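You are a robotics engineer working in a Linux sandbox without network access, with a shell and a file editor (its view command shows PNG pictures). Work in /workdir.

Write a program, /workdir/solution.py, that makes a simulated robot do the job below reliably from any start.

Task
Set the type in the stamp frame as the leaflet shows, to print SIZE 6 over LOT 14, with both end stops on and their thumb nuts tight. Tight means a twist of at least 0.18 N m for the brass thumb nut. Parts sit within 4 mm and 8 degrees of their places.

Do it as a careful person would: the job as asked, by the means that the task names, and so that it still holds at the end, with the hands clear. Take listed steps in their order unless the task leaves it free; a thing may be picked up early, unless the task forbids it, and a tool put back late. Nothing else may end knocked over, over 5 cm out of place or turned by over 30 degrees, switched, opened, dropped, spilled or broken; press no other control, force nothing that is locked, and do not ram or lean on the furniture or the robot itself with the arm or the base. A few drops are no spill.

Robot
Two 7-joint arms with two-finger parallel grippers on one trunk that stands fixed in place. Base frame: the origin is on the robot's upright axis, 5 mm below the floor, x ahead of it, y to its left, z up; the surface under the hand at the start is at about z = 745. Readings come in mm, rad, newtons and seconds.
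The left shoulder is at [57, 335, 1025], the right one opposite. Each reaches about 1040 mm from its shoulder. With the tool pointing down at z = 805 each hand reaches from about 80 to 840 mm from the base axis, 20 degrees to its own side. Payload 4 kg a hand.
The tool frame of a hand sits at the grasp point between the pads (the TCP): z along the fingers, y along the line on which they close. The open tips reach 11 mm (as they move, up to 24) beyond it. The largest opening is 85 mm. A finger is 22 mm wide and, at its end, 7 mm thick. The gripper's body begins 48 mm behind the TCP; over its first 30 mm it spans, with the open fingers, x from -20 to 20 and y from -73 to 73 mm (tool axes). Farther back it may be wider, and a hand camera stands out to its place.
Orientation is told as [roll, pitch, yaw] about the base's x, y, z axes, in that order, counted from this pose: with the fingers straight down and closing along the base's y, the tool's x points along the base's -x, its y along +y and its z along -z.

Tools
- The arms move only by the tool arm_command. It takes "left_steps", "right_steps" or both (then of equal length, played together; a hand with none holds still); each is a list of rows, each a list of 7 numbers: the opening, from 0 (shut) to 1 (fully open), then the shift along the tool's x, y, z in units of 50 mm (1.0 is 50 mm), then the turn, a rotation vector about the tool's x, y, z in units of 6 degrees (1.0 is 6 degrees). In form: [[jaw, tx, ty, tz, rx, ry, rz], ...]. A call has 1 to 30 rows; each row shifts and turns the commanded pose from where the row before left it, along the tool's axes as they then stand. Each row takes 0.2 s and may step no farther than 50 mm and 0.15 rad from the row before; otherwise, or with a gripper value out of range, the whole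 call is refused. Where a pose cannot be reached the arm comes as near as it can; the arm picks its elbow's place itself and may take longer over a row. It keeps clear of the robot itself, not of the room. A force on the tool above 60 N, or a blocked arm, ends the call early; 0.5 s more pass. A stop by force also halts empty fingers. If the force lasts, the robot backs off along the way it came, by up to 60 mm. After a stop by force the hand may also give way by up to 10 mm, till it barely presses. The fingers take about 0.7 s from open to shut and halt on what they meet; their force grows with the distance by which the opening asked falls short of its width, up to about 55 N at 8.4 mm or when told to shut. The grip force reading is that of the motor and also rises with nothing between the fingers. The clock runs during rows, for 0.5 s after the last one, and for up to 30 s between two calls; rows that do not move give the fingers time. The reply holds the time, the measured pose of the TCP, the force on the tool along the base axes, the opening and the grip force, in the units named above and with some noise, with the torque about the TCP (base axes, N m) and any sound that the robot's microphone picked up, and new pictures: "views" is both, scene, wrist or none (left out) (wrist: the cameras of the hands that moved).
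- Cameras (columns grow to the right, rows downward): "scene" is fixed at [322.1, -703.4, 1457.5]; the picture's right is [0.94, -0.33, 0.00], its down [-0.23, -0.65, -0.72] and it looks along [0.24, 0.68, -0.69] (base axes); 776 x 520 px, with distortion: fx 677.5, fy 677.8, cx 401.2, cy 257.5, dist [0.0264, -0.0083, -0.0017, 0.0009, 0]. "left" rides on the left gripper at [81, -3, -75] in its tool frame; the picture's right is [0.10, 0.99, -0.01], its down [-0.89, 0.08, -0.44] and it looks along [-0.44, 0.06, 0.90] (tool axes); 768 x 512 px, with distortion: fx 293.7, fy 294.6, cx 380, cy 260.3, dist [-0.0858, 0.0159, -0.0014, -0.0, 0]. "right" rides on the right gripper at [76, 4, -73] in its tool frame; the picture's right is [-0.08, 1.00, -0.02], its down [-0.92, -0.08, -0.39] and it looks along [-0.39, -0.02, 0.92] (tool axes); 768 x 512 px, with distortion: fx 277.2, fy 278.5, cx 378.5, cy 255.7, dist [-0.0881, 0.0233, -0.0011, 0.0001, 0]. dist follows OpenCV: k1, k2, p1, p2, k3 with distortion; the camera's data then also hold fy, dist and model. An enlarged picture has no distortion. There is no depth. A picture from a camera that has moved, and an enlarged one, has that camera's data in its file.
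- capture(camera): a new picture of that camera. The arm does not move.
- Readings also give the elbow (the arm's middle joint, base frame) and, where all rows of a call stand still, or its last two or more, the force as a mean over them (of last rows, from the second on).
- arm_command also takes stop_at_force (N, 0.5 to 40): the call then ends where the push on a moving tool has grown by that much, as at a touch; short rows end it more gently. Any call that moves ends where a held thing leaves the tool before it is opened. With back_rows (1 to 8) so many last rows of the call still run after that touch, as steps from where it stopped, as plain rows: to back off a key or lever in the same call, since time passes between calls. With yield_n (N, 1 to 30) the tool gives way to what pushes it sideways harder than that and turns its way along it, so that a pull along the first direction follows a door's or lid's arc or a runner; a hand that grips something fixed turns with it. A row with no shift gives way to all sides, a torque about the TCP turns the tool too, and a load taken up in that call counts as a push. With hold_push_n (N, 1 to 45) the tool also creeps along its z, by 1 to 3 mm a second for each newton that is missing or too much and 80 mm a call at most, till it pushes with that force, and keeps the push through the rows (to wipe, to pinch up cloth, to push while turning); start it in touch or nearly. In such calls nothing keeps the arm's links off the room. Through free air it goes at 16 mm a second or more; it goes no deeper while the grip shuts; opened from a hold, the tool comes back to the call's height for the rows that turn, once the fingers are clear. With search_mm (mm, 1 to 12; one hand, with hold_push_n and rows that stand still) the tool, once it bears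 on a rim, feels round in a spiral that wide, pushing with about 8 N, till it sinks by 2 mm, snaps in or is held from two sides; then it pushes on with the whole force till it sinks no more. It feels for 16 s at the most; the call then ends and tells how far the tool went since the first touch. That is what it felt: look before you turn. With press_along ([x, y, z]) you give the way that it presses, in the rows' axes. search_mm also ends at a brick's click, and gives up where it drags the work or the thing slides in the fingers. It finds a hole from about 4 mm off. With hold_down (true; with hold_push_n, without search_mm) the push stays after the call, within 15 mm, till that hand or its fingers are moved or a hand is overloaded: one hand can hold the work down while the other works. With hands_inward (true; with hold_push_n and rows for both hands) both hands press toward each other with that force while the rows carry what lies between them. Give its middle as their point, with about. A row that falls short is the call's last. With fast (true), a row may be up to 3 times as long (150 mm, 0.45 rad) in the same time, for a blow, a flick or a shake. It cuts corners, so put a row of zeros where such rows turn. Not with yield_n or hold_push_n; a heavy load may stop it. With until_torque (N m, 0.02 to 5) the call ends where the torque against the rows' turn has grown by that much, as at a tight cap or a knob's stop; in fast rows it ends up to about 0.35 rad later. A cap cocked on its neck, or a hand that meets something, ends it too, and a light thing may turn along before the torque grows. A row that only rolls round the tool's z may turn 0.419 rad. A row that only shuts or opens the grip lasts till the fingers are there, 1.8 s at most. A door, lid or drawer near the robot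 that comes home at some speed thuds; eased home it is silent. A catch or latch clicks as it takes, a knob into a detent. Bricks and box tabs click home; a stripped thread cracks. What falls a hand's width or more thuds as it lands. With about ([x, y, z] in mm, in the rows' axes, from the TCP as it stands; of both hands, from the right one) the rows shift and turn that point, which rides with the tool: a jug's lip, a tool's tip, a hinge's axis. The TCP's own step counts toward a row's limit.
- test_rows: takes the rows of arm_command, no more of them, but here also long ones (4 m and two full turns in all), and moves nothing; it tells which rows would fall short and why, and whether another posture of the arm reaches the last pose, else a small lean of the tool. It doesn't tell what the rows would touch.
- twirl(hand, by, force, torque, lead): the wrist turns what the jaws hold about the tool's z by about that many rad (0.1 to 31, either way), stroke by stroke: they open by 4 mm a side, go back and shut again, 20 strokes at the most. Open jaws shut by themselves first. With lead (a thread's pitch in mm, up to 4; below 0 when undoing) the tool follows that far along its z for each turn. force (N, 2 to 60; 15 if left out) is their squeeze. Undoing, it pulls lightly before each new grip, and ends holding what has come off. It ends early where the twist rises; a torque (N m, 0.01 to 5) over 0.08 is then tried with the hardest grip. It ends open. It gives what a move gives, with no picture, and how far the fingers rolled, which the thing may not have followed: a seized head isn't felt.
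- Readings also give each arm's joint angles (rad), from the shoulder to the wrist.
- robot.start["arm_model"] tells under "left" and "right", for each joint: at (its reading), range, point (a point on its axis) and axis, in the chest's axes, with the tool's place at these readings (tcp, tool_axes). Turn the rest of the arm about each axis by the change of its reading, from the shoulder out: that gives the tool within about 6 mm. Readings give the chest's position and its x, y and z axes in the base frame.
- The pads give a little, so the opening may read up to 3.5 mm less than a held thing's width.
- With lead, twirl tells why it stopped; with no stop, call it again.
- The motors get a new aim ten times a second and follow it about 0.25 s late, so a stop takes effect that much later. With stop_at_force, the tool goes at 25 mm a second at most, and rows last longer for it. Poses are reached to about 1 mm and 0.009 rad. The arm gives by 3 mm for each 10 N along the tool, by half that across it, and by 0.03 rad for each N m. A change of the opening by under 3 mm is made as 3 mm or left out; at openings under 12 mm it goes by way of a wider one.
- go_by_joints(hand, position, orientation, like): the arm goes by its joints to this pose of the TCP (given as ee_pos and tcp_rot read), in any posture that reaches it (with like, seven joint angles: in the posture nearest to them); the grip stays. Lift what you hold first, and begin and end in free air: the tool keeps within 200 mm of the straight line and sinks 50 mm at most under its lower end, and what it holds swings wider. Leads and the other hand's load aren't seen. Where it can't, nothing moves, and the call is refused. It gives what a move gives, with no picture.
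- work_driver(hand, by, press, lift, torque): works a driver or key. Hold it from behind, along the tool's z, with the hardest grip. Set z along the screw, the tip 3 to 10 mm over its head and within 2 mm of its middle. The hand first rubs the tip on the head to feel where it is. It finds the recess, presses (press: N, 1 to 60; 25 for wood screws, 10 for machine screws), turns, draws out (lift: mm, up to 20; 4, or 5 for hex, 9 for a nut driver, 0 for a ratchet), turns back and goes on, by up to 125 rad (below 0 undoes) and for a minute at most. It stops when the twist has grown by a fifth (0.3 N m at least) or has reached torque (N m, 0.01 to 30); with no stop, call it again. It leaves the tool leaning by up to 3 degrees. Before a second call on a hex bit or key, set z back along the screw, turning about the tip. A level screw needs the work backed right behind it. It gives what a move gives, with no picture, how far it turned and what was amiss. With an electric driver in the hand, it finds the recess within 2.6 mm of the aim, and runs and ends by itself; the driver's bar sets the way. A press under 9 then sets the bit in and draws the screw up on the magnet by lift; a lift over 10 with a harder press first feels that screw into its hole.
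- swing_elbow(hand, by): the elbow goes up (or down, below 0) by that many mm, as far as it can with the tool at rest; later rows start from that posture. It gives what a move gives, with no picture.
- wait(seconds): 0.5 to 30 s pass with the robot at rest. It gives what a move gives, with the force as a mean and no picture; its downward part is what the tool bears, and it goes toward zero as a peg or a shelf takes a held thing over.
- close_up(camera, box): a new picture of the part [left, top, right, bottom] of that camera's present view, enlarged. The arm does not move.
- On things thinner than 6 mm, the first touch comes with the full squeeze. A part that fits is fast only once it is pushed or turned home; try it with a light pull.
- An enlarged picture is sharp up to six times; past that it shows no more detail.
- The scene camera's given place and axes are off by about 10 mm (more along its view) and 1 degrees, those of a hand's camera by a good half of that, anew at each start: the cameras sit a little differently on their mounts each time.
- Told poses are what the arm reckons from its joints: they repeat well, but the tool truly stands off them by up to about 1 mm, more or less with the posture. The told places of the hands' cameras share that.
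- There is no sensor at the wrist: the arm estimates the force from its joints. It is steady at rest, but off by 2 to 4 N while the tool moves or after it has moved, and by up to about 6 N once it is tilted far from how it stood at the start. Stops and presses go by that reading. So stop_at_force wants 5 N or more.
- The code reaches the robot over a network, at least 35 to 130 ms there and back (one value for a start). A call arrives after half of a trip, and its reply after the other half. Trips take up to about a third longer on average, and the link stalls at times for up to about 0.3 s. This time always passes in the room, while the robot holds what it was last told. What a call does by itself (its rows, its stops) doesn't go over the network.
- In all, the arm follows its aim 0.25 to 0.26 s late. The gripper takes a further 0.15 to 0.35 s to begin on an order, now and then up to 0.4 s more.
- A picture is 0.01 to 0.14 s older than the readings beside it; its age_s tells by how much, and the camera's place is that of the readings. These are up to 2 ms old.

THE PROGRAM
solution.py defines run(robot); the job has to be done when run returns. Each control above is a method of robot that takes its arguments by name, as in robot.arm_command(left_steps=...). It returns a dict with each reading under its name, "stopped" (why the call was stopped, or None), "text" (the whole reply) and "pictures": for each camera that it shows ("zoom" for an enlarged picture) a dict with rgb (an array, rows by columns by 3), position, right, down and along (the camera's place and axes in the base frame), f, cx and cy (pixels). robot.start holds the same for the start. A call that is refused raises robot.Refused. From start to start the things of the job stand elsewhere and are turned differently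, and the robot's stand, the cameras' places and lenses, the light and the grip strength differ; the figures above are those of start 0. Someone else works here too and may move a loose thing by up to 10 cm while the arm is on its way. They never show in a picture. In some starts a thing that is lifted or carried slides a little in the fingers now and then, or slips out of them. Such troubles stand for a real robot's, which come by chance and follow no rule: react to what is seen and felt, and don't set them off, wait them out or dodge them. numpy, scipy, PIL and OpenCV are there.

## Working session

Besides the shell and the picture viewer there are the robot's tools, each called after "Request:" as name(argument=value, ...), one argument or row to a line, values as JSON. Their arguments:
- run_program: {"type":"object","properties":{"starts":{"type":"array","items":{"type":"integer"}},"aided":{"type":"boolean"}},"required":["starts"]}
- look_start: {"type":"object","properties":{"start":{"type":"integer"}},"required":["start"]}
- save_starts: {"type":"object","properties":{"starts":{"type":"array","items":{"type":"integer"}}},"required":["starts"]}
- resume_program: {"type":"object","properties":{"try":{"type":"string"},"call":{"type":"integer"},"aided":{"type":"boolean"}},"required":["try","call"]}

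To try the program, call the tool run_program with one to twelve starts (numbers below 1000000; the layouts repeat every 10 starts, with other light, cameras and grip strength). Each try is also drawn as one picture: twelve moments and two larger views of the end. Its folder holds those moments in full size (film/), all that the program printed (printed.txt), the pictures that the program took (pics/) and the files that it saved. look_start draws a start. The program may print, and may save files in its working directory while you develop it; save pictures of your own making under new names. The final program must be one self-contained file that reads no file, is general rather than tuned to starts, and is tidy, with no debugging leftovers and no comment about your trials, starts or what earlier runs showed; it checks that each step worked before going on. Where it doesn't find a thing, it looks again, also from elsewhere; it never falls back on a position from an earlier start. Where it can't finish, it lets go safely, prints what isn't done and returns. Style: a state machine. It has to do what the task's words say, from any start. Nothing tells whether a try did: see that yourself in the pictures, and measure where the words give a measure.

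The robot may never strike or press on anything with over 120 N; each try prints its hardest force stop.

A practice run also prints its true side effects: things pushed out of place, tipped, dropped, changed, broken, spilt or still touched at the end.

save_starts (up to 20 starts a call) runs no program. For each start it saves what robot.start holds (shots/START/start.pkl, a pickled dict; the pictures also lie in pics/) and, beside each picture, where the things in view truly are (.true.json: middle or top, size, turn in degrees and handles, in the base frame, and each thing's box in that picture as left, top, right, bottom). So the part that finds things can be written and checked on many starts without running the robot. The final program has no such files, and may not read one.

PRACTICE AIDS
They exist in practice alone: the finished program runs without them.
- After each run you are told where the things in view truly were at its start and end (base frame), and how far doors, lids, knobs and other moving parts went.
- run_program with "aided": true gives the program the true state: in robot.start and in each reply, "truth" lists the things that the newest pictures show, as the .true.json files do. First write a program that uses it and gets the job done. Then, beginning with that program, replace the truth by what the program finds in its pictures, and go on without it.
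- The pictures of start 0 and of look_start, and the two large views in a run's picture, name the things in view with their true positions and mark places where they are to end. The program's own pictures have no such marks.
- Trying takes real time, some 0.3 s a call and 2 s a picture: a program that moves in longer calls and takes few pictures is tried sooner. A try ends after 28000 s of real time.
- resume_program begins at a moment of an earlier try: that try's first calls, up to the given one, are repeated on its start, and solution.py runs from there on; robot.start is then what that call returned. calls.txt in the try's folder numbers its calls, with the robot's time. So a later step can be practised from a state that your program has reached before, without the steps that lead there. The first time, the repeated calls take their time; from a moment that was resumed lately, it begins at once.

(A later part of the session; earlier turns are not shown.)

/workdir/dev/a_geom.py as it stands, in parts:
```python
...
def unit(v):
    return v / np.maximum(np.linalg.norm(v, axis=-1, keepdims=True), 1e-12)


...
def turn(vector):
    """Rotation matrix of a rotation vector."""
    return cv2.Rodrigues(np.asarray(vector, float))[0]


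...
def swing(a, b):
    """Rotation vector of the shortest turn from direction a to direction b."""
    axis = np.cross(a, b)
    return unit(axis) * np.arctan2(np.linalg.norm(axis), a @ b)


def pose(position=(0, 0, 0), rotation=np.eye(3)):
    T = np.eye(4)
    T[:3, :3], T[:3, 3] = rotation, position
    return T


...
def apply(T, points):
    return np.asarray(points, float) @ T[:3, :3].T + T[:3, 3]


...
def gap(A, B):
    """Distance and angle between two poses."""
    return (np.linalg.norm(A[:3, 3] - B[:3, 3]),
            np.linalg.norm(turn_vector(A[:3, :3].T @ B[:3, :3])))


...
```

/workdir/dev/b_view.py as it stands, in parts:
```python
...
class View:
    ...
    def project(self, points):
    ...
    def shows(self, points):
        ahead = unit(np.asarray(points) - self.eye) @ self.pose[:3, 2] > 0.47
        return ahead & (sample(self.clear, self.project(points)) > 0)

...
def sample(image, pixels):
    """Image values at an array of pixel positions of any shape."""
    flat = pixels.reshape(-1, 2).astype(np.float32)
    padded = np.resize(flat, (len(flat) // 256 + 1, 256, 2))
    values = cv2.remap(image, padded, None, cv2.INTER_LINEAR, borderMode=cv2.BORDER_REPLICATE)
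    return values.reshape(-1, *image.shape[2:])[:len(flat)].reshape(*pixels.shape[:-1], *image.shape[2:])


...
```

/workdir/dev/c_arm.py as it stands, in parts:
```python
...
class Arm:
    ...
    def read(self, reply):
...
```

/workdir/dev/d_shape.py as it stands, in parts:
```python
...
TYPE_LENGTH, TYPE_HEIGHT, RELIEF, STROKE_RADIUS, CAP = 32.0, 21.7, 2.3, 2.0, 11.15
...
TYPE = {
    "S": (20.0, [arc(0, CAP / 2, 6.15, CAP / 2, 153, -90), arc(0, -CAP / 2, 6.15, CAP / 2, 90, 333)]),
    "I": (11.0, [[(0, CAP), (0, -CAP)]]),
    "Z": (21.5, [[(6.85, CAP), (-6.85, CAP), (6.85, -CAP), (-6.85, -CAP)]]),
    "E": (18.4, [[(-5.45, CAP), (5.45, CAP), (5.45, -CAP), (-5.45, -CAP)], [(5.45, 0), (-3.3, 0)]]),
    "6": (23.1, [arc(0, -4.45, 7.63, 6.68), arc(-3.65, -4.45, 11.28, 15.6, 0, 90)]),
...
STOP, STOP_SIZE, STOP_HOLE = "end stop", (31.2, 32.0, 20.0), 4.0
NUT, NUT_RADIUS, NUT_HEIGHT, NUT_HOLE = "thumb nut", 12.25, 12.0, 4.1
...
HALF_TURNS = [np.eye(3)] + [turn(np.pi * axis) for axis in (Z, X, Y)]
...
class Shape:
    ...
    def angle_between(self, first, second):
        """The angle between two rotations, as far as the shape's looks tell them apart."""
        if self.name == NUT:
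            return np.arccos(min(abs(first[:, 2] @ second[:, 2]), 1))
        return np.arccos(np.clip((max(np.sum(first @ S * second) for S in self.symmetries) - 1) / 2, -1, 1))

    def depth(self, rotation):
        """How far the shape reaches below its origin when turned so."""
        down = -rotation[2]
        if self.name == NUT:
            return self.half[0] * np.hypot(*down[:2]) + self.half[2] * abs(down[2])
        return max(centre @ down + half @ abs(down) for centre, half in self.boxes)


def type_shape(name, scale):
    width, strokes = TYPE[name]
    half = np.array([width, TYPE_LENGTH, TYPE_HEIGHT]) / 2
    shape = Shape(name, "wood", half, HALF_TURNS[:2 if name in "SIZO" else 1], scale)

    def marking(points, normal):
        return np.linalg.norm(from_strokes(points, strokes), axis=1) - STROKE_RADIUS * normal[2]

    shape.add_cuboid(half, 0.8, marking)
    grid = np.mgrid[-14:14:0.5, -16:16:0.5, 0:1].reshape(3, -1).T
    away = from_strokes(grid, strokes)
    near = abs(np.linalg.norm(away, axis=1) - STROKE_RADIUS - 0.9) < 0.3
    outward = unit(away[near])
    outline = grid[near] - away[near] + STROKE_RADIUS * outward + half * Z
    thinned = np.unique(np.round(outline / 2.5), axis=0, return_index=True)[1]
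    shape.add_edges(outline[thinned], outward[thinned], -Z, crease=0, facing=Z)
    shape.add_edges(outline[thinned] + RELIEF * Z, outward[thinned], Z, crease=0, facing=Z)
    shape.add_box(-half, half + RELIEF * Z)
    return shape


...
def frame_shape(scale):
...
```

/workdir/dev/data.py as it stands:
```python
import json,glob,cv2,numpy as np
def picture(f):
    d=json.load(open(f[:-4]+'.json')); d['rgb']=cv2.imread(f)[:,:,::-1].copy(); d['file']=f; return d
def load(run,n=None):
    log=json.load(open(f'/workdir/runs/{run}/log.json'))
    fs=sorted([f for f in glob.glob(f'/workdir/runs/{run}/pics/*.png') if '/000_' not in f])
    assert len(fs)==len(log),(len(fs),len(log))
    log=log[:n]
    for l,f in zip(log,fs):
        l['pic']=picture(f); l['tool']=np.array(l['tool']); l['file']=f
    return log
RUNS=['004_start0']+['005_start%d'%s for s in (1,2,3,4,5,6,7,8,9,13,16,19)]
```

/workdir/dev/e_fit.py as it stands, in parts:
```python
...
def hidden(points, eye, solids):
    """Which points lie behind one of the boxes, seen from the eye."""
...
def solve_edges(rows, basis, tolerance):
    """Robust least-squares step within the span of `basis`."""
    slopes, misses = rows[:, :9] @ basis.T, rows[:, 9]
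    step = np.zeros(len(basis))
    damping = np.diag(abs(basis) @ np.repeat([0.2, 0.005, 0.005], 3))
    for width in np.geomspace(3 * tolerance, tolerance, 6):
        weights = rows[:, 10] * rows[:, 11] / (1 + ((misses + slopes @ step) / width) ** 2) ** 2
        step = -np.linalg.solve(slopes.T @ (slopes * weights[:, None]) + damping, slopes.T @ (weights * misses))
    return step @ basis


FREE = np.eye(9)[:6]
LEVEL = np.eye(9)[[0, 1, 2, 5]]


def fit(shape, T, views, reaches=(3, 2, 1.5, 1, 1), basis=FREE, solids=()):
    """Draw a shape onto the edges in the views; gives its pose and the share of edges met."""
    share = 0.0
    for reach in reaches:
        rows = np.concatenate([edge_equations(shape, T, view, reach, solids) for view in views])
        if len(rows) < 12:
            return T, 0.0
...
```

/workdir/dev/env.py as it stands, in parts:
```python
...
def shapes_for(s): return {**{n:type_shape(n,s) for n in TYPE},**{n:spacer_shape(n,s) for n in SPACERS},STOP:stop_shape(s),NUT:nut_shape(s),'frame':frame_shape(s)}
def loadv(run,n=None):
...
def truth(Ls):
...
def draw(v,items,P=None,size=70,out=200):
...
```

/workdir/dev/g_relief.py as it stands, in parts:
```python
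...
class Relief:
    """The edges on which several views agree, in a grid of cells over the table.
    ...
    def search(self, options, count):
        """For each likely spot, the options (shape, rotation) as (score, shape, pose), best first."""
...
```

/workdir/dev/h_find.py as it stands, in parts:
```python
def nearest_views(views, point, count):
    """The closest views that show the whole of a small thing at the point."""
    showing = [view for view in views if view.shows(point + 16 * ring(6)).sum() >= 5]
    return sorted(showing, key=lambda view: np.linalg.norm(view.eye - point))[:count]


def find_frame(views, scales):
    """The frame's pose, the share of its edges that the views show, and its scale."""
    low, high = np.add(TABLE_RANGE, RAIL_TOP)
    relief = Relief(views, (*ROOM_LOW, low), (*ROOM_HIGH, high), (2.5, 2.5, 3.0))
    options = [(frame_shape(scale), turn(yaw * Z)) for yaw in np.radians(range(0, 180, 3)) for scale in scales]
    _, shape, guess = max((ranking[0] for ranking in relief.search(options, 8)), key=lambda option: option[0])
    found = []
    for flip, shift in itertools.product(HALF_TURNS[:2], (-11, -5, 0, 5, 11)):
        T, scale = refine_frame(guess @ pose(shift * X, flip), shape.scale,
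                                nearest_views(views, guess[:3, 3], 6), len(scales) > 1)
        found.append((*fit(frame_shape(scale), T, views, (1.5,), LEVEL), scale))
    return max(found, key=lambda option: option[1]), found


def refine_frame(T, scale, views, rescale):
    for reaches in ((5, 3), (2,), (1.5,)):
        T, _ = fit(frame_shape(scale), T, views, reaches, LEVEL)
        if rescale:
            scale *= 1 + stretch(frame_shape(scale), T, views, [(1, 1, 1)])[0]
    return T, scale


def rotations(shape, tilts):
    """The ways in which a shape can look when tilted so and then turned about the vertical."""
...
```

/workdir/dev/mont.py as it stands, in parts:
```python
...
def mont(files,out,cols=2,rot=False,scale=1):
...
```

```bash
cd /workdir; python - <<'EOF'
s=open('/workdir/dev/e_fit.py').read()
s=s.replace('''FREE = np.eye(9)[:6]
LEVEL = np.eye(9)[[0, 1, 2, 5]]
''','''FREE = np.eye(9)[:6]
LEVEL = np.eye(9)[[0, 1, 2, 5]]


def sliding(T, shifts, axis):
    """Basis for a thing at T that shifts along the given directions and turns about one axis."""
    basis = np.zeros((len(shifts) + 1, 9))
    basis[:-1, :3], basis[-1, 3:6] = np.array(shifts) @ T[:3, :3], axis @ T[:3, :3]
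    return basis
''').replace("damping = np.diag(abs(basis) @ np.repeat([0.2, 0.005, 0.005], 3))","damping = np.diag(basis ** 2 @ np.repeat([0.2, 0.005, 0.005], 3))")
s+='''def levelled(T):
    """The nearest pose in which a thing lies flat on one of its faces."""
    axis = T[:3, abs(T[2, :3]).argmax()]
    return pose(T[:3, 3], turn(swing(axis * np.sign(axis[2]), Z)) @ T[:3, :3])


def fit_resting(shape, T, views, solids=()):
    """Fit a thing that lies flat, unless a tilted pose suits the views clearly better."""
    tilted, tilted_share = fit(shape, T, views, (3, 2.5, 2, 1.5, 1.5, 1), FREE, solids)
    flat = levelled(tilted)
    flat, flat_share = fit(shape, flat, views, (2, 1.5, 1), sliding(flat, (X, Y, Z), Z), solids)
    if tilted_share > flat_share + 0.03 and gap(flat, tilted)[1] > 0.08:
        return tilted, tilted_share
    return flat, flat_share


def soft_step(value, edge, width):
    return 0.5 + 0.5 * np.tanh((value - edge) / width)


def colour_match(material, tone):
    """How well a face's colour suits a material, from 0 to 1."""
    redness, blueness = tone[0] - tone[1], tone[2] - tone[1]
    red = soft_step(redness + 0.4 * blueness, 0.28, 0.08)
    if material == "red":
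        return red
    warmth = redness - blueness
    if material == "wood":
        return (1 - red) * soft_step(warmth, 0.0, 0.08) * soft_step(-blueness, 0.55, -0.15)
    if material == "black":
        return soft_step(abs(redness) + abs(blueness), 0.3, -0.1)
    return max((1 - red) * soft_step(-blueness, 0.3, 0.1), soft_step(tone[1], 5.5, 0.05))


def likeness(shape, T, views, solids=()):
    """How well the colours and the dark marks in the views suit the shape, each from 0 to 1."""
    points, normals, dark = apply(T, shape.skin[:, :3]), shape.skin[:, 3:6], shape.skin[:, 6]
    faces = np.round(normals) @ (1, 3, 9)
    scores, weights = [(0, 0)], [1e-6]
    for view in views:
        frontal = (unit(view.eye - points) @ T[:3, :3] * normals).sum(1)
        shown = (frontal > 0.3) & view.shows(points) & ~hidden(points, view.eye, solids)
        tones = sample(view.tone, view.project(points))
        for face in np.unique(faces[shown]):
            on = shown & (faces == face)
            if (dark[on] == 0).sum() >= 6:
                plain = np.median(tones[on & (dark == 0)], 0)
                marked = soft_step(np.percentile(tones[on, 1], 80) - tones[on, 1], 0.45, 0.15)
                scores.append((colour_match(shape.material, plain), 1 - abs(marked - dark[on]).mean()))
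                weights.append(frontal[on].sum())
    return np.average(scores, 0, weights)


'''
open('/workdir/dev/e_fit.py','w').write(s)
EOF
cat > /tmp/t4.py <<'EOF'
exec(open('dev/env.py').read())
fr=pickle.load(open('dev/frames.pkl','rb')); rows=[]
for run in RUNS:
    L=loadv(run,14); tr=[t for t in truth(L) if t[0]!='frame']; F,s=fr[run]; z=F[2,3]
    V=[l['v'] for l in L[:14]]; sh=shapes_for(s); del sh['frame']
    R=Relief(V,(*ROOM_LOW,z+9),(*ROOM_HIGH,z+45),(1.5,1.5,2.5))
    opts=[(x,r) for x in sh.values() for r in rotations(x,[0*X])]
    res=list(R.search(opts,40)); t=time.time()
    for i,r in sorted(enumerate(res),key=lambda r:-r[1][0][0])[:24]:
        tried=[]
        for sc,x,T in r:
            if any(x is y and x.angle_between(T[:3,:3],U[:3,:3])<0.5 for y,U in tried): continue
            tried.append((x,T))
            near=nearest_views(V,T[:3,3],5)
            if len(near)<2: break
            T,q=fit_resting(x,T,near); c,m=likeness(x,T,near)
            n,Tt,tt=min(tr,key=lambda t:gap(t[1],T)[0]); d=gap(Tt,T)[0]; a=np.degrees(x.angle_between(levelled(T)[:3,:3],Tt[:3,:3]))
            rows.append((run,len(tried),x.name,n,d,a,sc,q,c,m,np.degrees(gap(T,levelled(T))[1]),tt['tilt'],T[2,3]-x.depth(T[:3,:3])-z,T[:3,3]-Tt[:3,3]))
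            if len(tried)==3: break
    print(run,round(time.time()-t,1),end='; ')
pickle.dump(rows,open('/tmp/rows.pkl','wb'))
EOF
python /tmp/t4.py 2>&1 | sed 's/np.float64//g'
cat > /tmp/t5.py <<'EOF'
import pickle,numpy as np
rows=pickle.load(open('/tmp/rows.pkl','rb'))
np.set_printoptions(precision=2,suppress=True,linewidth=200)
good=[r for r in rows if r[2]==r[3] and r[4]<5 and (r[5]<15 or r[2]=='end stop')]
bad=[r for r in rows if not(r[2]==r[3] and r[4]<5 and (r[5]<15 or r[2]=='end stop'))]
for n in sorted({r[2] for r in good}):
    g=np.array([r[6:10] for r in good if r[2]==n]); e=np.array([r[13] for r in good if r[2]==n])
    print('%-14s'%n,len(g),'min',g.min(0),'med',np.median(g,0),'err',e.mean(0),abs(e).max(0),'tilts',[(round(r[10]),r[11]) for r in good if r[2]==n and (r[10]>1 or r[11]>1)])
for r in sorted([b for b in bad if not(b[2]=='thumb nut' and b[1]==1 and b[6]>3)],key=lambda r:-r[7]*r[8]*r[9])[:14]: print(r[:4],np.array(r[4:13]))
for r in sorted([b for b in bad if b[4]>20 and not(b[2]=='thumb nut' and b[1]==1 and b[6]>3)],key=lambda r:-r[7]*r[8]*r[9])[:6]: print(r[:4],np.array(r[4:13]))
EOF
python /tmp/t5.py
```

```text
004_start0 4.8; 005_start1 5.0; 005_start2 5.5; 005_start3 5.5; 005_start4 5.2; 005_start5 5.4; 005_start6 5.4; 005_start7 5.6; 005_start8 4.4; 005_start9 4.8; 005_start13 5.5; 005_start16 5.8; 005_start19 6.2; 1              13 min [2.63 0.53 0.9  0.87] med [3.24 0.6  0.99 0.94] err [0.1  0.37 0.28] [1.28 1.91 2.08] tilts []
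4              13 min [3.1  0.53 0.82 0.9 ] med [3.83 0.6  0.99 0.95] err [0.4  0.06 0.4 ] [1.87 1.12 1.45] tilts []
6              13 min [3.98 0.56 0.98 0.93] med [4.77 0.64 0.99 0.94] err [ 0.15 -0.1   0.06] [2.15 1.25 1.24] tilts []
E              13 min [3.79 0.5  0.98 0.86] med [4.31 0.57 0.99 0.9 ] err [ 0.29 -0.07 -0.44] [1.9  1.73 1.85] tilts []
I              13 min [2.4  0.56 0.91 0.87] med [2.63 0.63 0.99 0.98] err [0.14 0.14 0.31] [1.84 1.22 2.48] tilts []
L              13 min [2.79 0.53 0.76 0.88] med [3.47 0.59 0.99 0.96] err [ 0.1  -0.02  0.22] [1.49 2.87 1.33] tilts []
O              18 min [3.38 0.56 0.68 0.89] med [5.03 0.62 0.99 0.95] err [0.3  0.19 0.12] [1.51 1.2  1.47] tilts [(18, 19), (18, 19)]
S              11 min [3.37 0.52 0.94 0.88] med [4.6  0.59 0.99 0.94] err [-0.06  0.02  0.12] [1.23 1.34 1.95] tilts []
T              13 min [3.09 0.52 0.74 0.95] med [3.81 0.6  0.99 0.97] err [0.05 0.08 0.22] [1.68 2.14 1.57] tilts [(18, 18)]
Z              13 min [3.78 0.52 0.8  0.85] med [4.15 0.58 0.99 0.94] err [-0.11  0.2   0.35] [1.59 1.49 2.38] tilts []
end stop       68 min [1.71 0.51 0.97 0.97] med [3.49 0.6  0.98 0.99] err [ 0.04  0.02 -0.  ] [2.13 2.16 1.95] tilts []
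narrow spacer  13 min [2.24 0.62 0.97 0.94] med [2.64 0.73 1.   0.99] err [0.37 0.28 0.53] [1.86 1.44 2.28] tilts []
thumb nut      18 min [2.67 0.47 0.85 0.88] med [3.49 0.52 0.99 0.98] err [ 0.32  0.21 -0.66] [2.32 2.11 3.53] tilts [(9, 0), (6, 0), (19, 17), (8, 0), (8, 0), (13, 0)]
wide spacer    12 min [1.44 0.66 1.   0.97] med [2.86 0.72 1.   0.99] err [0.06 0.11 0.14] [1.52 1.7  1.28] tilts [(23, 25)]
('005_start4', 2, 'T', 'T') [  1.02 179.31   3.14   0.64   0.99   0.82   0.     0.     8.7 ]
('004_start0', 3, 'T', 'T') [  1.63 179.4    2.99   0.63   0.99   0.82   0.     0.    -0.23]
('005_start8', 3, 'T', 'Z') [0.85 0.15 2.86 0.63 0.99 0.8  0.   0.   1.97]
('005_start4', 3, 'L', 'E') [ 1.32  0.94  3.14  0.62  0.99  0.8   0.    0.   -0.17]
('005_start7', 2, 'T', 'T') [  1.49 179.9    2.86   0.6    0.99   0.83   0.     0.     1.41]
('004_start0', 2, 'T', 'Z') [ 1.1   0.38  3.02  0.62  0.99  0.8   0.    0.   -0.4 ]
('005_start5', 2, 'T', 'T') [  0.58 178.82   3.07   0.61   0.99   0.81   0.     0.    -0.05]
('005_start2', 2, 'L', 'E') [1.54 0.22 3.43 0.59 0.98 0.84 0.   0.   9.09]
('004_start0', 3, 'I', '1') [2.1  1.55 2.21 0.54 0.99 0.92 0.   0.   6.93]
('004_start0', 3, 'T', 'Z') [  1.17 179.59   2.8    0.61   0.99   0.8    0.     0.    -0.39]
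('005_start3', 2, 'L', 'E') [0.61 0.03 3.32 0.6  0.99 0.81 0.   0.   6.37]
('005_start4', 2, 'S', 'E') [0.48 0.46 3.43 0.58 0.99 0.83 0.   0.   1.42]
('004_start0', 3, 'E', 'E') [  1.64 179.75   2.98   0.63   0.99   0.77   0.     0.    -0.17]
('005_start5', 2, 'L', 'E') [1.22 0.05 3.23 0.59 0.98 0.81 0.   0.   7.39]
('005_start7', 1, 'L', '1') [158.25 165.38   2.     0.45   0.93   0.8   11.37   0.    -2.97]
('005_start7', 2, 'O', 'narrow spacer') [86.21 35.77  2.5   0.47  0.95  0.7  10.    0.    5.75]
('005_start3', 2, 'L', 'T') [124.05  92.14   1.47   0.43   0.94   0.77  13.14   0.    -4.31]
('005_start5', 1, 'L', 'T') [94.86 97.64  1.78  0.4   0.94  0.8   0.    0.    0.86]
('005_start13', 2, 'E', 'I') [87.11 22.04  1.82  0.53  0.94  0.6  16.93  0.   11.72]
('005_start5', 3, '1', 'end stop') [ 65.91 109.67   1.64   0.34   0.98   0.88  38.39   0.    -6.26]
```

```bash
cd /workdir; python - <<'EOF'
s=open('/workdir/dev/e_fit.py').read()
s=s[:s.index('def likeness')]+'''def likeness(shape, T, views, solids=()):
    """How well the colours and the dark marks in the views suit the shape, from 0 to 1."""
    points, normals, dark = apply(T, shape.skin[:, :3]), shape.skin[:, 3:6], shape.skin[:, 6] > 0
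    faces = np.round(normals) @ (1, 3, 9)
    colours, blanks, characters = [(0, 1e-3)], [(1, 1e-3)], [(0.85, 10)]
    for view in views:
        frontal = (unit(view.eye - points) @ T[:3, :3] * normals).sum(1)
        shown = (frontal > 0.3) & view.shows(points) & ~hidden(points, view.eye, solids)
        tones = sample(view.tone, view.project(points))
        for face in np.unique(faces[shown]):
            on = shown & (faces == face)
            if (on & ~dark).sum() < 6:
                continue
            weight, plain = frontal[on].sum(), tones[on & ~dark]
            colours.append((colour_match(shape.material, np.percentile(plain, 65, axis=0)), weight))
            if shape.name in TYPE and (on & dark).sum() >= 6:
                characters.append((np.corrcoef(tones[on, 1] + 1e-4 * dark[on], ~dark[on])[0, 1], weight))
            else:
                stains = soft_step(np.percentile(plain[:, 1], 80) - plain[:, 1], 0.45, 0.15)
                blanks.append((1 - 2 * stains.mean(), weight))
    return np.prod([max(np.average(values, weights=weights), 0)
                    for values, weights in (zip(*scores) for scores in (colours, blanks, characters))])


'''
open('/workdir/dev/e_fit.py','w').write(s)
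s=open('/workdir/dev/d_shape.py').read()
s=s.replace("    grid = np.mgrid[-14:14:0.5","    shape.skin[shape.skin[:, 5] > 0, 2] += RELIEF * scale / 2\n    grid = np.mgrid[-14:14:0.5")
open('/workdir/dev/d_shape.py','w').write(s)
s=open('/workdir/dev/h_find.py').read()
a=s.index("    _, shape, guess = max((ranking"); b=s.index("def refine_frame")
s=s[:a]+'''    guesses = sorted((ranking[0] for ranking in relief.search(options, 12)), key=lambda guess: -guess[0])
    found = [(np.eye(4), 0.0, 1.0)]
    for _, shape, guess in guesses[:5]:
        near = nearest_views(views, guess[:3, 3], 6)
        for flip, shift in itertools.product(HALF_TURNS[:2], (-11, -5, 0, 5, 11) if near else ()):
            T, scale = refine_frame(guess @ pose(shift * X, flip), shape.scale, near, len(scales) > 1)
            found.append((*fit(frame_shape(scale), T, near, (1.5,), LEVEL), scale))
        print(round(_,2),np.round(guess[:3,3]),np.round([f[1] for f in found[-10:]],2))
    return max(found, key=lambda option: option[1])


'''+s[b:]
s+='''UPRIGHT = [0 * X]
TOPPLED = [angle * axis for axis in (X, Y) for angle in (0.4, -0.4, np.pi / 2, -np.pi / 2, np.pi)]


def merit(shape, T, share, views, solids=()):
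    return min(share / 0.55, 1 + share / 10) * likeness(shape, T, views, solids)


def find_things(relief, views, shapes, taken, solids):
    """Poses for the shapes (None where there is none), away from the places that are taken."""
    pool, found = [], [None] * len(shapes)
    for tilts, tries, enough in ((UPRIGHT, 2, 0.75), (TOPPLED, 8, 0.55)):
        missing = dict.fromkeys(shape for shape, T in zip(shapes, found) if T is None)
        options = [(shape, rotation) for shape in missing for rotation in rotations(shape, tilts)]

        def free(T):
            others = [*taken, *(other[:3, 3] for other in found if other is not None)]
            return all(np.linalg.norm(T[:3, 3] - place) > 11 for place in others)

        rankings = sorted(relief.search(options, 50) if options else (), key=lambda ranking: -ranking[0][0])
        for ranking in [ranking for ranking in rankings if free(ranking[0][2])][:len(missing) + 6]:
            tried = []
            for _, shape, T in ranking:
                if len(tried) < tries and not any(shape is other and shape.angle_between(T[:3, :3], rotation) < 0.5
                                                  for other, rotation in tried):
                    tried.append((shape, T[:3, :3]))
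                    near = nearest_views(views, T[:3, 3], 6)
                    if len(near) >= 2:
                        T, share = fit_resting(shape, T, near, solids)
                        pool.append((merit(shape, T, share, near, solids), shape, T))
        for score, shape, T in sorted(pool, key=lambda option: -option[0]):
            wanted = [i for i, other in enumerate(shapes) if other is shape and found[i] is None]
            if score > enough and wanted and free(T):
                found[wanted[0]] = T
    return found, pool


'''
open('/workdir/dev/h_find.py','w').write(s)
EOF
cat > /tmp/t4.py <<'EOF'
exec(open('dev/env.py').read())
fr=pickle.load(open('dev/frames.pkl','rb')); rows=[]; out={}
for run in RUNS:
    L=loadv(run,14); tr=[t for t in truth(L) if t[0]!='frame']; F,s=fr[run]; z=F[2,3]
    V=[l['v'] for l in L[:14]]; sh=shapes_for(s); del sh['frame']; t=time.time()
    if run=='005_start4': print(find_frame(V,(0.94,1,1.06))[1:],F[:3,3])
    R=Relief(V,(*ROOM_LOW,z+9),(*ROOM_HIGH,z+45),(1.5,1.5,2.5))
    S=[*sh.values(),sh[STOP],sh[NUT]]
    found,pool=find_things(R,V,S,[],[]); out[run]=[(x.name,T) for x,T in zip(S,found)]
    o=[]
    for x,T in zip(S,found):
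        if T is None: o.append(x.name+' MISSING'); continue
        sc=[p[0] for p in pool if p[2] is T][0]
        n,Tt,tt=min(tr,key=lambda t:gap(t[1],T)[0]); d=gap(Tt,T)[0]; a=np.degrees(x.angle_between(levelled(T)[:3,:3],Tt[:3,:3]))
        o.append('%s %.2f'%(x.name[:3],sc)+('' if d<4 and a<8 or (x.name==NUT and d>30) else '(%.0f,%.0f)'%(d,a)))
    rest=sorted([p for p in pool if not any(T is not None and p[1] is x and gap(T,p[2])[0]<4 and (x.name==STOP or x.angle_between(T[:3,:3],p[2][:3,:3])<0.3) for x,T in zip(S,found))],key=lambda p:-p[0])[:3]
    print(run[4:],round(time.time()-t,1),' '.join(o),'| next',' '.join('%s %.2f@%.0f'%(p[1].name[:3],p[0],min(gap(p[2],T)[0] for T in found if T is not None)) for p in rest))
pickle.dump(out,open('dev/things.pkl','wb'))
EOF
python /tmp/t4.py 2>&1 | sed 's/np.float64//g'
```

```text
start0 12.5 S 0.96 I 0.99 Z 0.97 E 0.88 6 0.95 L 0.99 O 1.00 T 0.99 1 0.95 4 0.97 wid 0.89 nar 0.90 end 0.88 thu 0.82 end 0.86 thu 0.73 | next T 0.56@1 S 0.51@1 E 0.49@0
start1 12.6 S 0.77 I 0.95 Z 0.90 E 0.91 6 0.97 L 0.98 O 0.96 T 0.98 1 0.84 4 0.91 wid 0.90 nar 0.90 end 0.88 thu 0.80 end 0.87 thu 0.66 | next L 0.65@1 S 0.60@1 E 0.53@0
start2 17.4 S 0.93 I 0.98 Z 0.92 E 0.97 6 0.96 L 0.95 O 1.00 T 0.95 1 0.92 4 0.71 wid 0.88 nar 0.87 end 0.88 thu 0.78 end 0.87 thu 0.60 | next L 0.67@1 4 0.54@1 4 0.54@1
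start3 18.4 S 0.92 I 0.98 Z 0.88 E 0.95 6 0.96 L 0.65 O 0.90 T 0.96 1 0.91 4 0.94 wid 0.88 nar 0.83 end 0.88 thu 0.74 end 0.81 thu 0.71 | next L 0.70@1 6 0.50@1 T 0.48@0
2.23 [ 722. -175.  716.] [0.18 0.27 0.27 0.22 0.22 0.23 0.22 0.26 0.26 0.2 ]
2.13 [775. 238. 716.] [0.19 0.26 0.26 0.24 0.21 0.22 0.21 0.25 0.25 0.22]
2.13 [645. 478. 716.] [0.29 0.31 0.32 0.31 0.32 0.33 0.36 0.35 0.32 0.32]
2.04 [768. 472. 725.] [0.3  0.31 0.31 0.3  0.29 0.28 0.29 0.27 0.29 0.28]
1.77 [280. 385. 712.] [0.22 0.2  0.21 0.22 0.22 0.23 0.22 0.21 0.22 0.22]
((0.3564558891897603), (1.0520404412329754)) [507.62249204  45.05186464 732.08050186]
start4 28.2 S 0.91 I 0.95 Z 0.86 E 0.95 6 0.94 L 0.93 O 0.96 T 0.99 1 0.84 4 0.90 wid 0.91 nar 0.89 end 0.89 thu 0.80 end 0.88 thu 0.68 | next thu 0.62@3 thu 0.61@3 S 0.60@0
start5 16.6 S 0.95 I 0.91 Z 0.91 E 0.77 6 0.96 L 0.93 O 0.86 T 0.96 1 0.74 4 0.89 wid 0.86 nar 0.87 end 0.86(1,89) thu 0.77 end 0.85 thu 0.68 | next 1 0.68@119 1 0.68@119 L 0.55@1
start6 19.8 S 0.77(3,180) I 0.97 Z 0.84 E 0.83 6 0.94 L 0.72 O 0.90 T 0.90 1 0.93 4 0.92 wid 0.89 nar 0.84 end 0.87 thu 0.81 end 0.78 thu 0.72 | next L 0.68@2 L 0.68@2 L 0.65@1
start7 14.6 S 0.95 I 0.97 Z 0.95 E 0.92 6 0.92 L 0.93 O 0.92 T 0.90 1 0.92 4 0.96 wid 0.89 nar 0.89 end 0.87 thu 0.69 end 0.86 thu 0.66 | next S 0.61@1 1 0.53@2 E 0.51@0
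start8 13.0 S 0.92 I 0.81 Z 0.88 E 0.82 6 0.94 L 0.90 O 0.89 T 0.86 1 0.78 4 0.95 wid 0.88 nar 0.76 end 0.87(1,90) thu 0.84 end 0.83(0,90) thu 0.71 | next thu 0.52@2 6 0.51@1 thu 0.44@156
start9 21.4 S 0.96 I 0.95 Z 0.91 E 0.77 6 0.92 L 0.87 O 0.94 T 0.97 1 0.88 4 0.94 wid 0.89 nar 0.83 end 0.89 thu 0.78 end 0.88 thu 0.73 | next E 0.58@43 E 0.58@43 E 0.57@42
start13 20.6 S 0.82 I 0.93 Z 0.89 E 0.86 6 0.92 L 0.82 O 0.94 T 0.82 1 0.82 4 0.73 wid 0.89 nar 0.81 end 0.87 thu 0.72 end 0.79 thu 0.67 | next L 0.62@0 T 0.51@0 6 0.48@1
start16 16.7 S 0.79(4,90) I 0.93 Z 0.78 E 0.82 6 0.91 L 0.94 O 0.93 T 0.83 1 0.87 4 0.90 wid 0.90 nar 0.81 end 0.85 thu 0.79 end 0.80 thu 0.79 | next S 0.78@2 S 0.55@0 S 0.51@37
start19 39.9 S 0.81 I 0.75 Z 0.63 E 0.70 6 0.81 L 0.64 O MISSING T 0.64 1 0.71 4 0.77 wid 0.87 nar 0.78 end 0.86 thu 0.80 end 0.81(2,90) thu 0.74 | next L 0.59@3 E 0.59@1 L 0.58@2
```

```bash
cd /workdir; cat > /tmp/t6.py <<'EOF'
exec(open('dev/env.py').read())
fr=pickle.load(open('dev/frames.pkl','rb')); th=pickle.load(open('dev/things.pkl','rb'))
np.set_printoptions(precision=2,suppress=True,linewidth=200)
ims=[]
log=[]
cm=colour_match
def colour_match(m,t): log.append((m,t[0]-t[1],t[2]-t[1],t[1])); return cm(m,t)
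for run in RUNS:
    L=loadv(run,14); F,s=fr[run]; V=[l['v'] for l in L]; sh=shapes_for(s); log.clear()
    for n,T in th[run]:
        if T is not None: likeness(sh[n],T,nearest_views(V,T[:3,3],6))
    print(run[4:],' '.join('%s %s %s'%(m,np.percentile([l[1] for l in log if l[0]==m],[10,90]),np.percentile([l[2] for l in log if l[0]==m],[10,90])) for m in('wood','red','black','brass')))
    if run=='005_start4':
        ims+=[draw(v,[],F[:3,3],260,250) for v in nearest_views(V,F[:3,3],6)]
    if run=='005_start19':
        T=[T for n,T,t in truth(L) if n=='O'][0]
        ims+=[draw(v,[],T[:3,3],100,250) for v in nearest_views(V,T[:3,3],6)]
    if run=='005_start2':
        T=th[run][-1][1]
        ims+=[draw(v,[(sh[NUT],T)],T[:3,3],60,250) for v in nearest_views(V,T[:3,3],6)]
    if run=='005_start3':
        T=dict(th[run])['L']
        ims+=[draw(v,[(sh['L'],T)],T[:3,3],70,250) for v in nearest_views(V,T[:3,3],6)]
mont(ims,'v/m.png',6)
EOF
python /tmp/t6.py 2>&1 | sed 's/np.float64//g'
```

```text
start0 wood [0.07 0.15] [-0.25 -0.13] red [0.63 0.88] [-0.07  0.07] black [-0.13  0.13] [-0.1   0.05] brass [0.14 0.35] [-1.02 -0.46]
start1 wood [0.07 0.18] [-0.3  -0.15] red [0.57 0.9 ] [-0.05  0.15] black [-0.14  0.01] [-0.04  0.06] brass [-0.15  0.37] [-0.79 -0.21]
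start2 wood [0.08 0.19] [-0.25 -0.11] red [0.62 0.88] [0.03 0.16] black [-0.14 -0.01] [-0.05  0.06] brass [-0.03  0.4 ] [-0.89 -0.19]
start3 wood [0.02 0.15] [-0.24 -0.12] red [0.49 0.76] [-0.18  0.04] black [-0.16 -0.01] [-0.06  0.05] brass [-0.09  0.28] [-0.88 -0.27]
start4 wood [0.07 0.16] [-0.29 -0.16] red [0.59 0.84] [-0.05  0.03] black [-0.12  0.08] [-0.05  0.06] brass [-0.02  0.27] [-0.74 -0.35]
start5 wood [0.04 0.13] [-0.24 -0.12] red [0.63 0.75] [-0.25 -0.07] black [-0.    0.13] [-0.12  0.05] brass [-0.03  0.22] [-0.66 -0.13]
start6 wood [0.07 0.16] [-0.25 -0.14] red [0.56 0.78] [-0.24 -0.06] black [-0.12  0.  ] [-0.04  0.05] brass [0.17 0.36] [-0.83 -0.51]
start7 wood [0.04 0.14] [-0.26 -0.13] red [0.61 0.83] [-0.17 -0.  ] black [-0.16  0.1 ] [-0.09  0.08] brass [-0.18  0.21] [-0.96 -0.2 ]
start8 wood [0.06 0.16] [-0.26 -0.13] red [0.54 0.83] [-0.33 -0.14] black [-0.13  0.08] [-0.13  0.05] brass [0.08 0.33] [-0.99 -0.57]
start9 wood [0.04 0.09] [-0.22 -0.13] red [0.57 0.82] [-0.25 -0.16] black [-0.11  0.05] [-0.04  0.05] brass [0.12 0.33] [-0.82 -0.48]
start13 wood [0.06 0.14] [-0.19 -0.12] red [0.53 0.79] [-0.06 -0.02] black [-0.17 -0.  ] [-0.02  0.06] brass [0.11 0.25] [-0.62 -0.3 ]
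start16 wood [0.07 0.18] [-0.27 -0.15] red [0.7  0.92] [-0.01  0.14] black [-0.16 -0.02] [-0.05  0.05] brass [0.18 0.41] [-0.83 -0.47]
start19 wood [-0.   0.1] [-0.23 -0.03] red [0.47 0.82] [-0.15  0.  ] black [-0.16  0.09] [-0.07  0.05] brass [0.07 0.29] [-0.76 -0.33]
```

View /workdir/v/m.png

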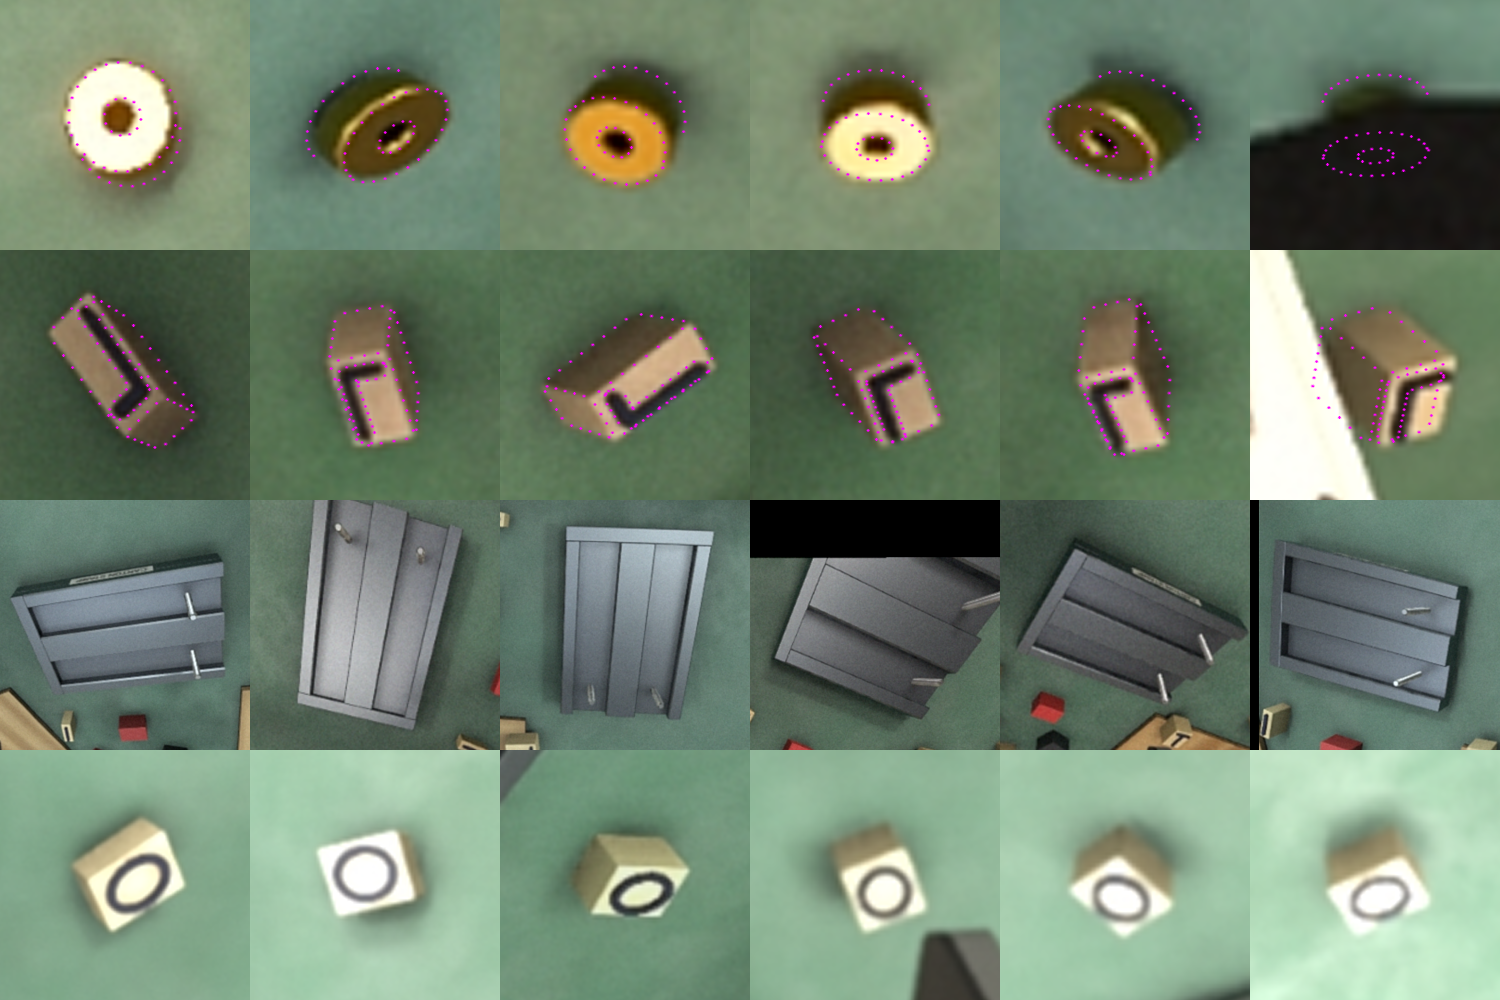

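```bash
cd /workdir; cat > /tmp/t6.py <<'EOF'
exec(open('dev/env.py').read())
fr=pickle.load(open('dev/frames.pkl','rb')); th=pickle.load(open('dev/things.pkl','rb'))
ims=[]
for run,i in (('005_start2',-1),('005_start3',5)):
    L=loadv(run,14); F,s=fr[run]; V=[l['v'] for l in L]; sh=shapes_for(s)
    T=th[run][i][1]; v=nearest_views(V,T[:3,3],6)[5]; print(V.index(v),v.project(T[:3,3]),v.dist,v.focal,L[V.index(v)]['pic'].get('age_s'))
    im=draw(v,[(sh[n],T) for n,T in th[run]]+[(sh['frame'],F)])
    im[v.clear==0,0]=160; ims.append(im)
    print([(t['centre'],t['yaw']) for l in L for t in l['truth'] if t['name']=='letter l block'])
mont(ims,'v/m.png',2)
EOF
python /tmp/t6.py 2>&1 | sed 's/np.float64//g'
```

```text
13 [367.47295361 470.85281325] [-0.0603  0.0118  0.0017  0.0005  0.    ] [265.7 265.3] 0.024
[([506.0, 322.0, 745.0], -65.0), ([506.0, 322.0, 745.0], -65.0), ([506.0, 322.0, 745.0], -65.0), ([506.0, 322.0, 745.0], -65.0), ([506.0, 322.0, 745.0], -65.0), ([506.0, 322.0, 745.0], -65.0), ([506.0, 322.0, 745.0], -65.0), ([506.0, 322.0, 745.0], -65.0), ([506.0, 322.0, 745.0], -65.0), ([506.0, 322.0, 745.0], -65.0), ([506.0, 322.0, 745.0], -65.0), ([506.0, 322.0, 745.0], -65.0), ([506.0, 322.0, 745.0], -65.0), ([506.0, 322.0, 745.0], -65.0)]
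9 [649.82671222 341.85156953] [-0.025   0.0001 -0.0011  0.0003  0.    ] [266.8 266.1] 0.038
[([828.0, 364.0, 754.0], -58.0), ([828.0, 364.0, 754.0], -58.0), ([828.0, 364.0, 754.0], -58.0), ([828.0, 364.0, 754.0], -58.0), ([828.0, 364.0, 754.0], -58.0), ([828.0, 364.0, 754.0], -58.0), ([828.0, 364.0, 754.0], -58.0), ([828.0, 364.0, 754.0], -58.0), ([828.0, 364.0, 754.0], -58.0), ([828.0, 364.0, 754.0], -58.0), ([828.0, 364.0, 754.0], -58.0), ([828.0, 364.0, 754.0], -58.0), ([828.0, 364.0, 754.0], -58.0), ([828.0, 364.0, 754.0], -58.0)]
```

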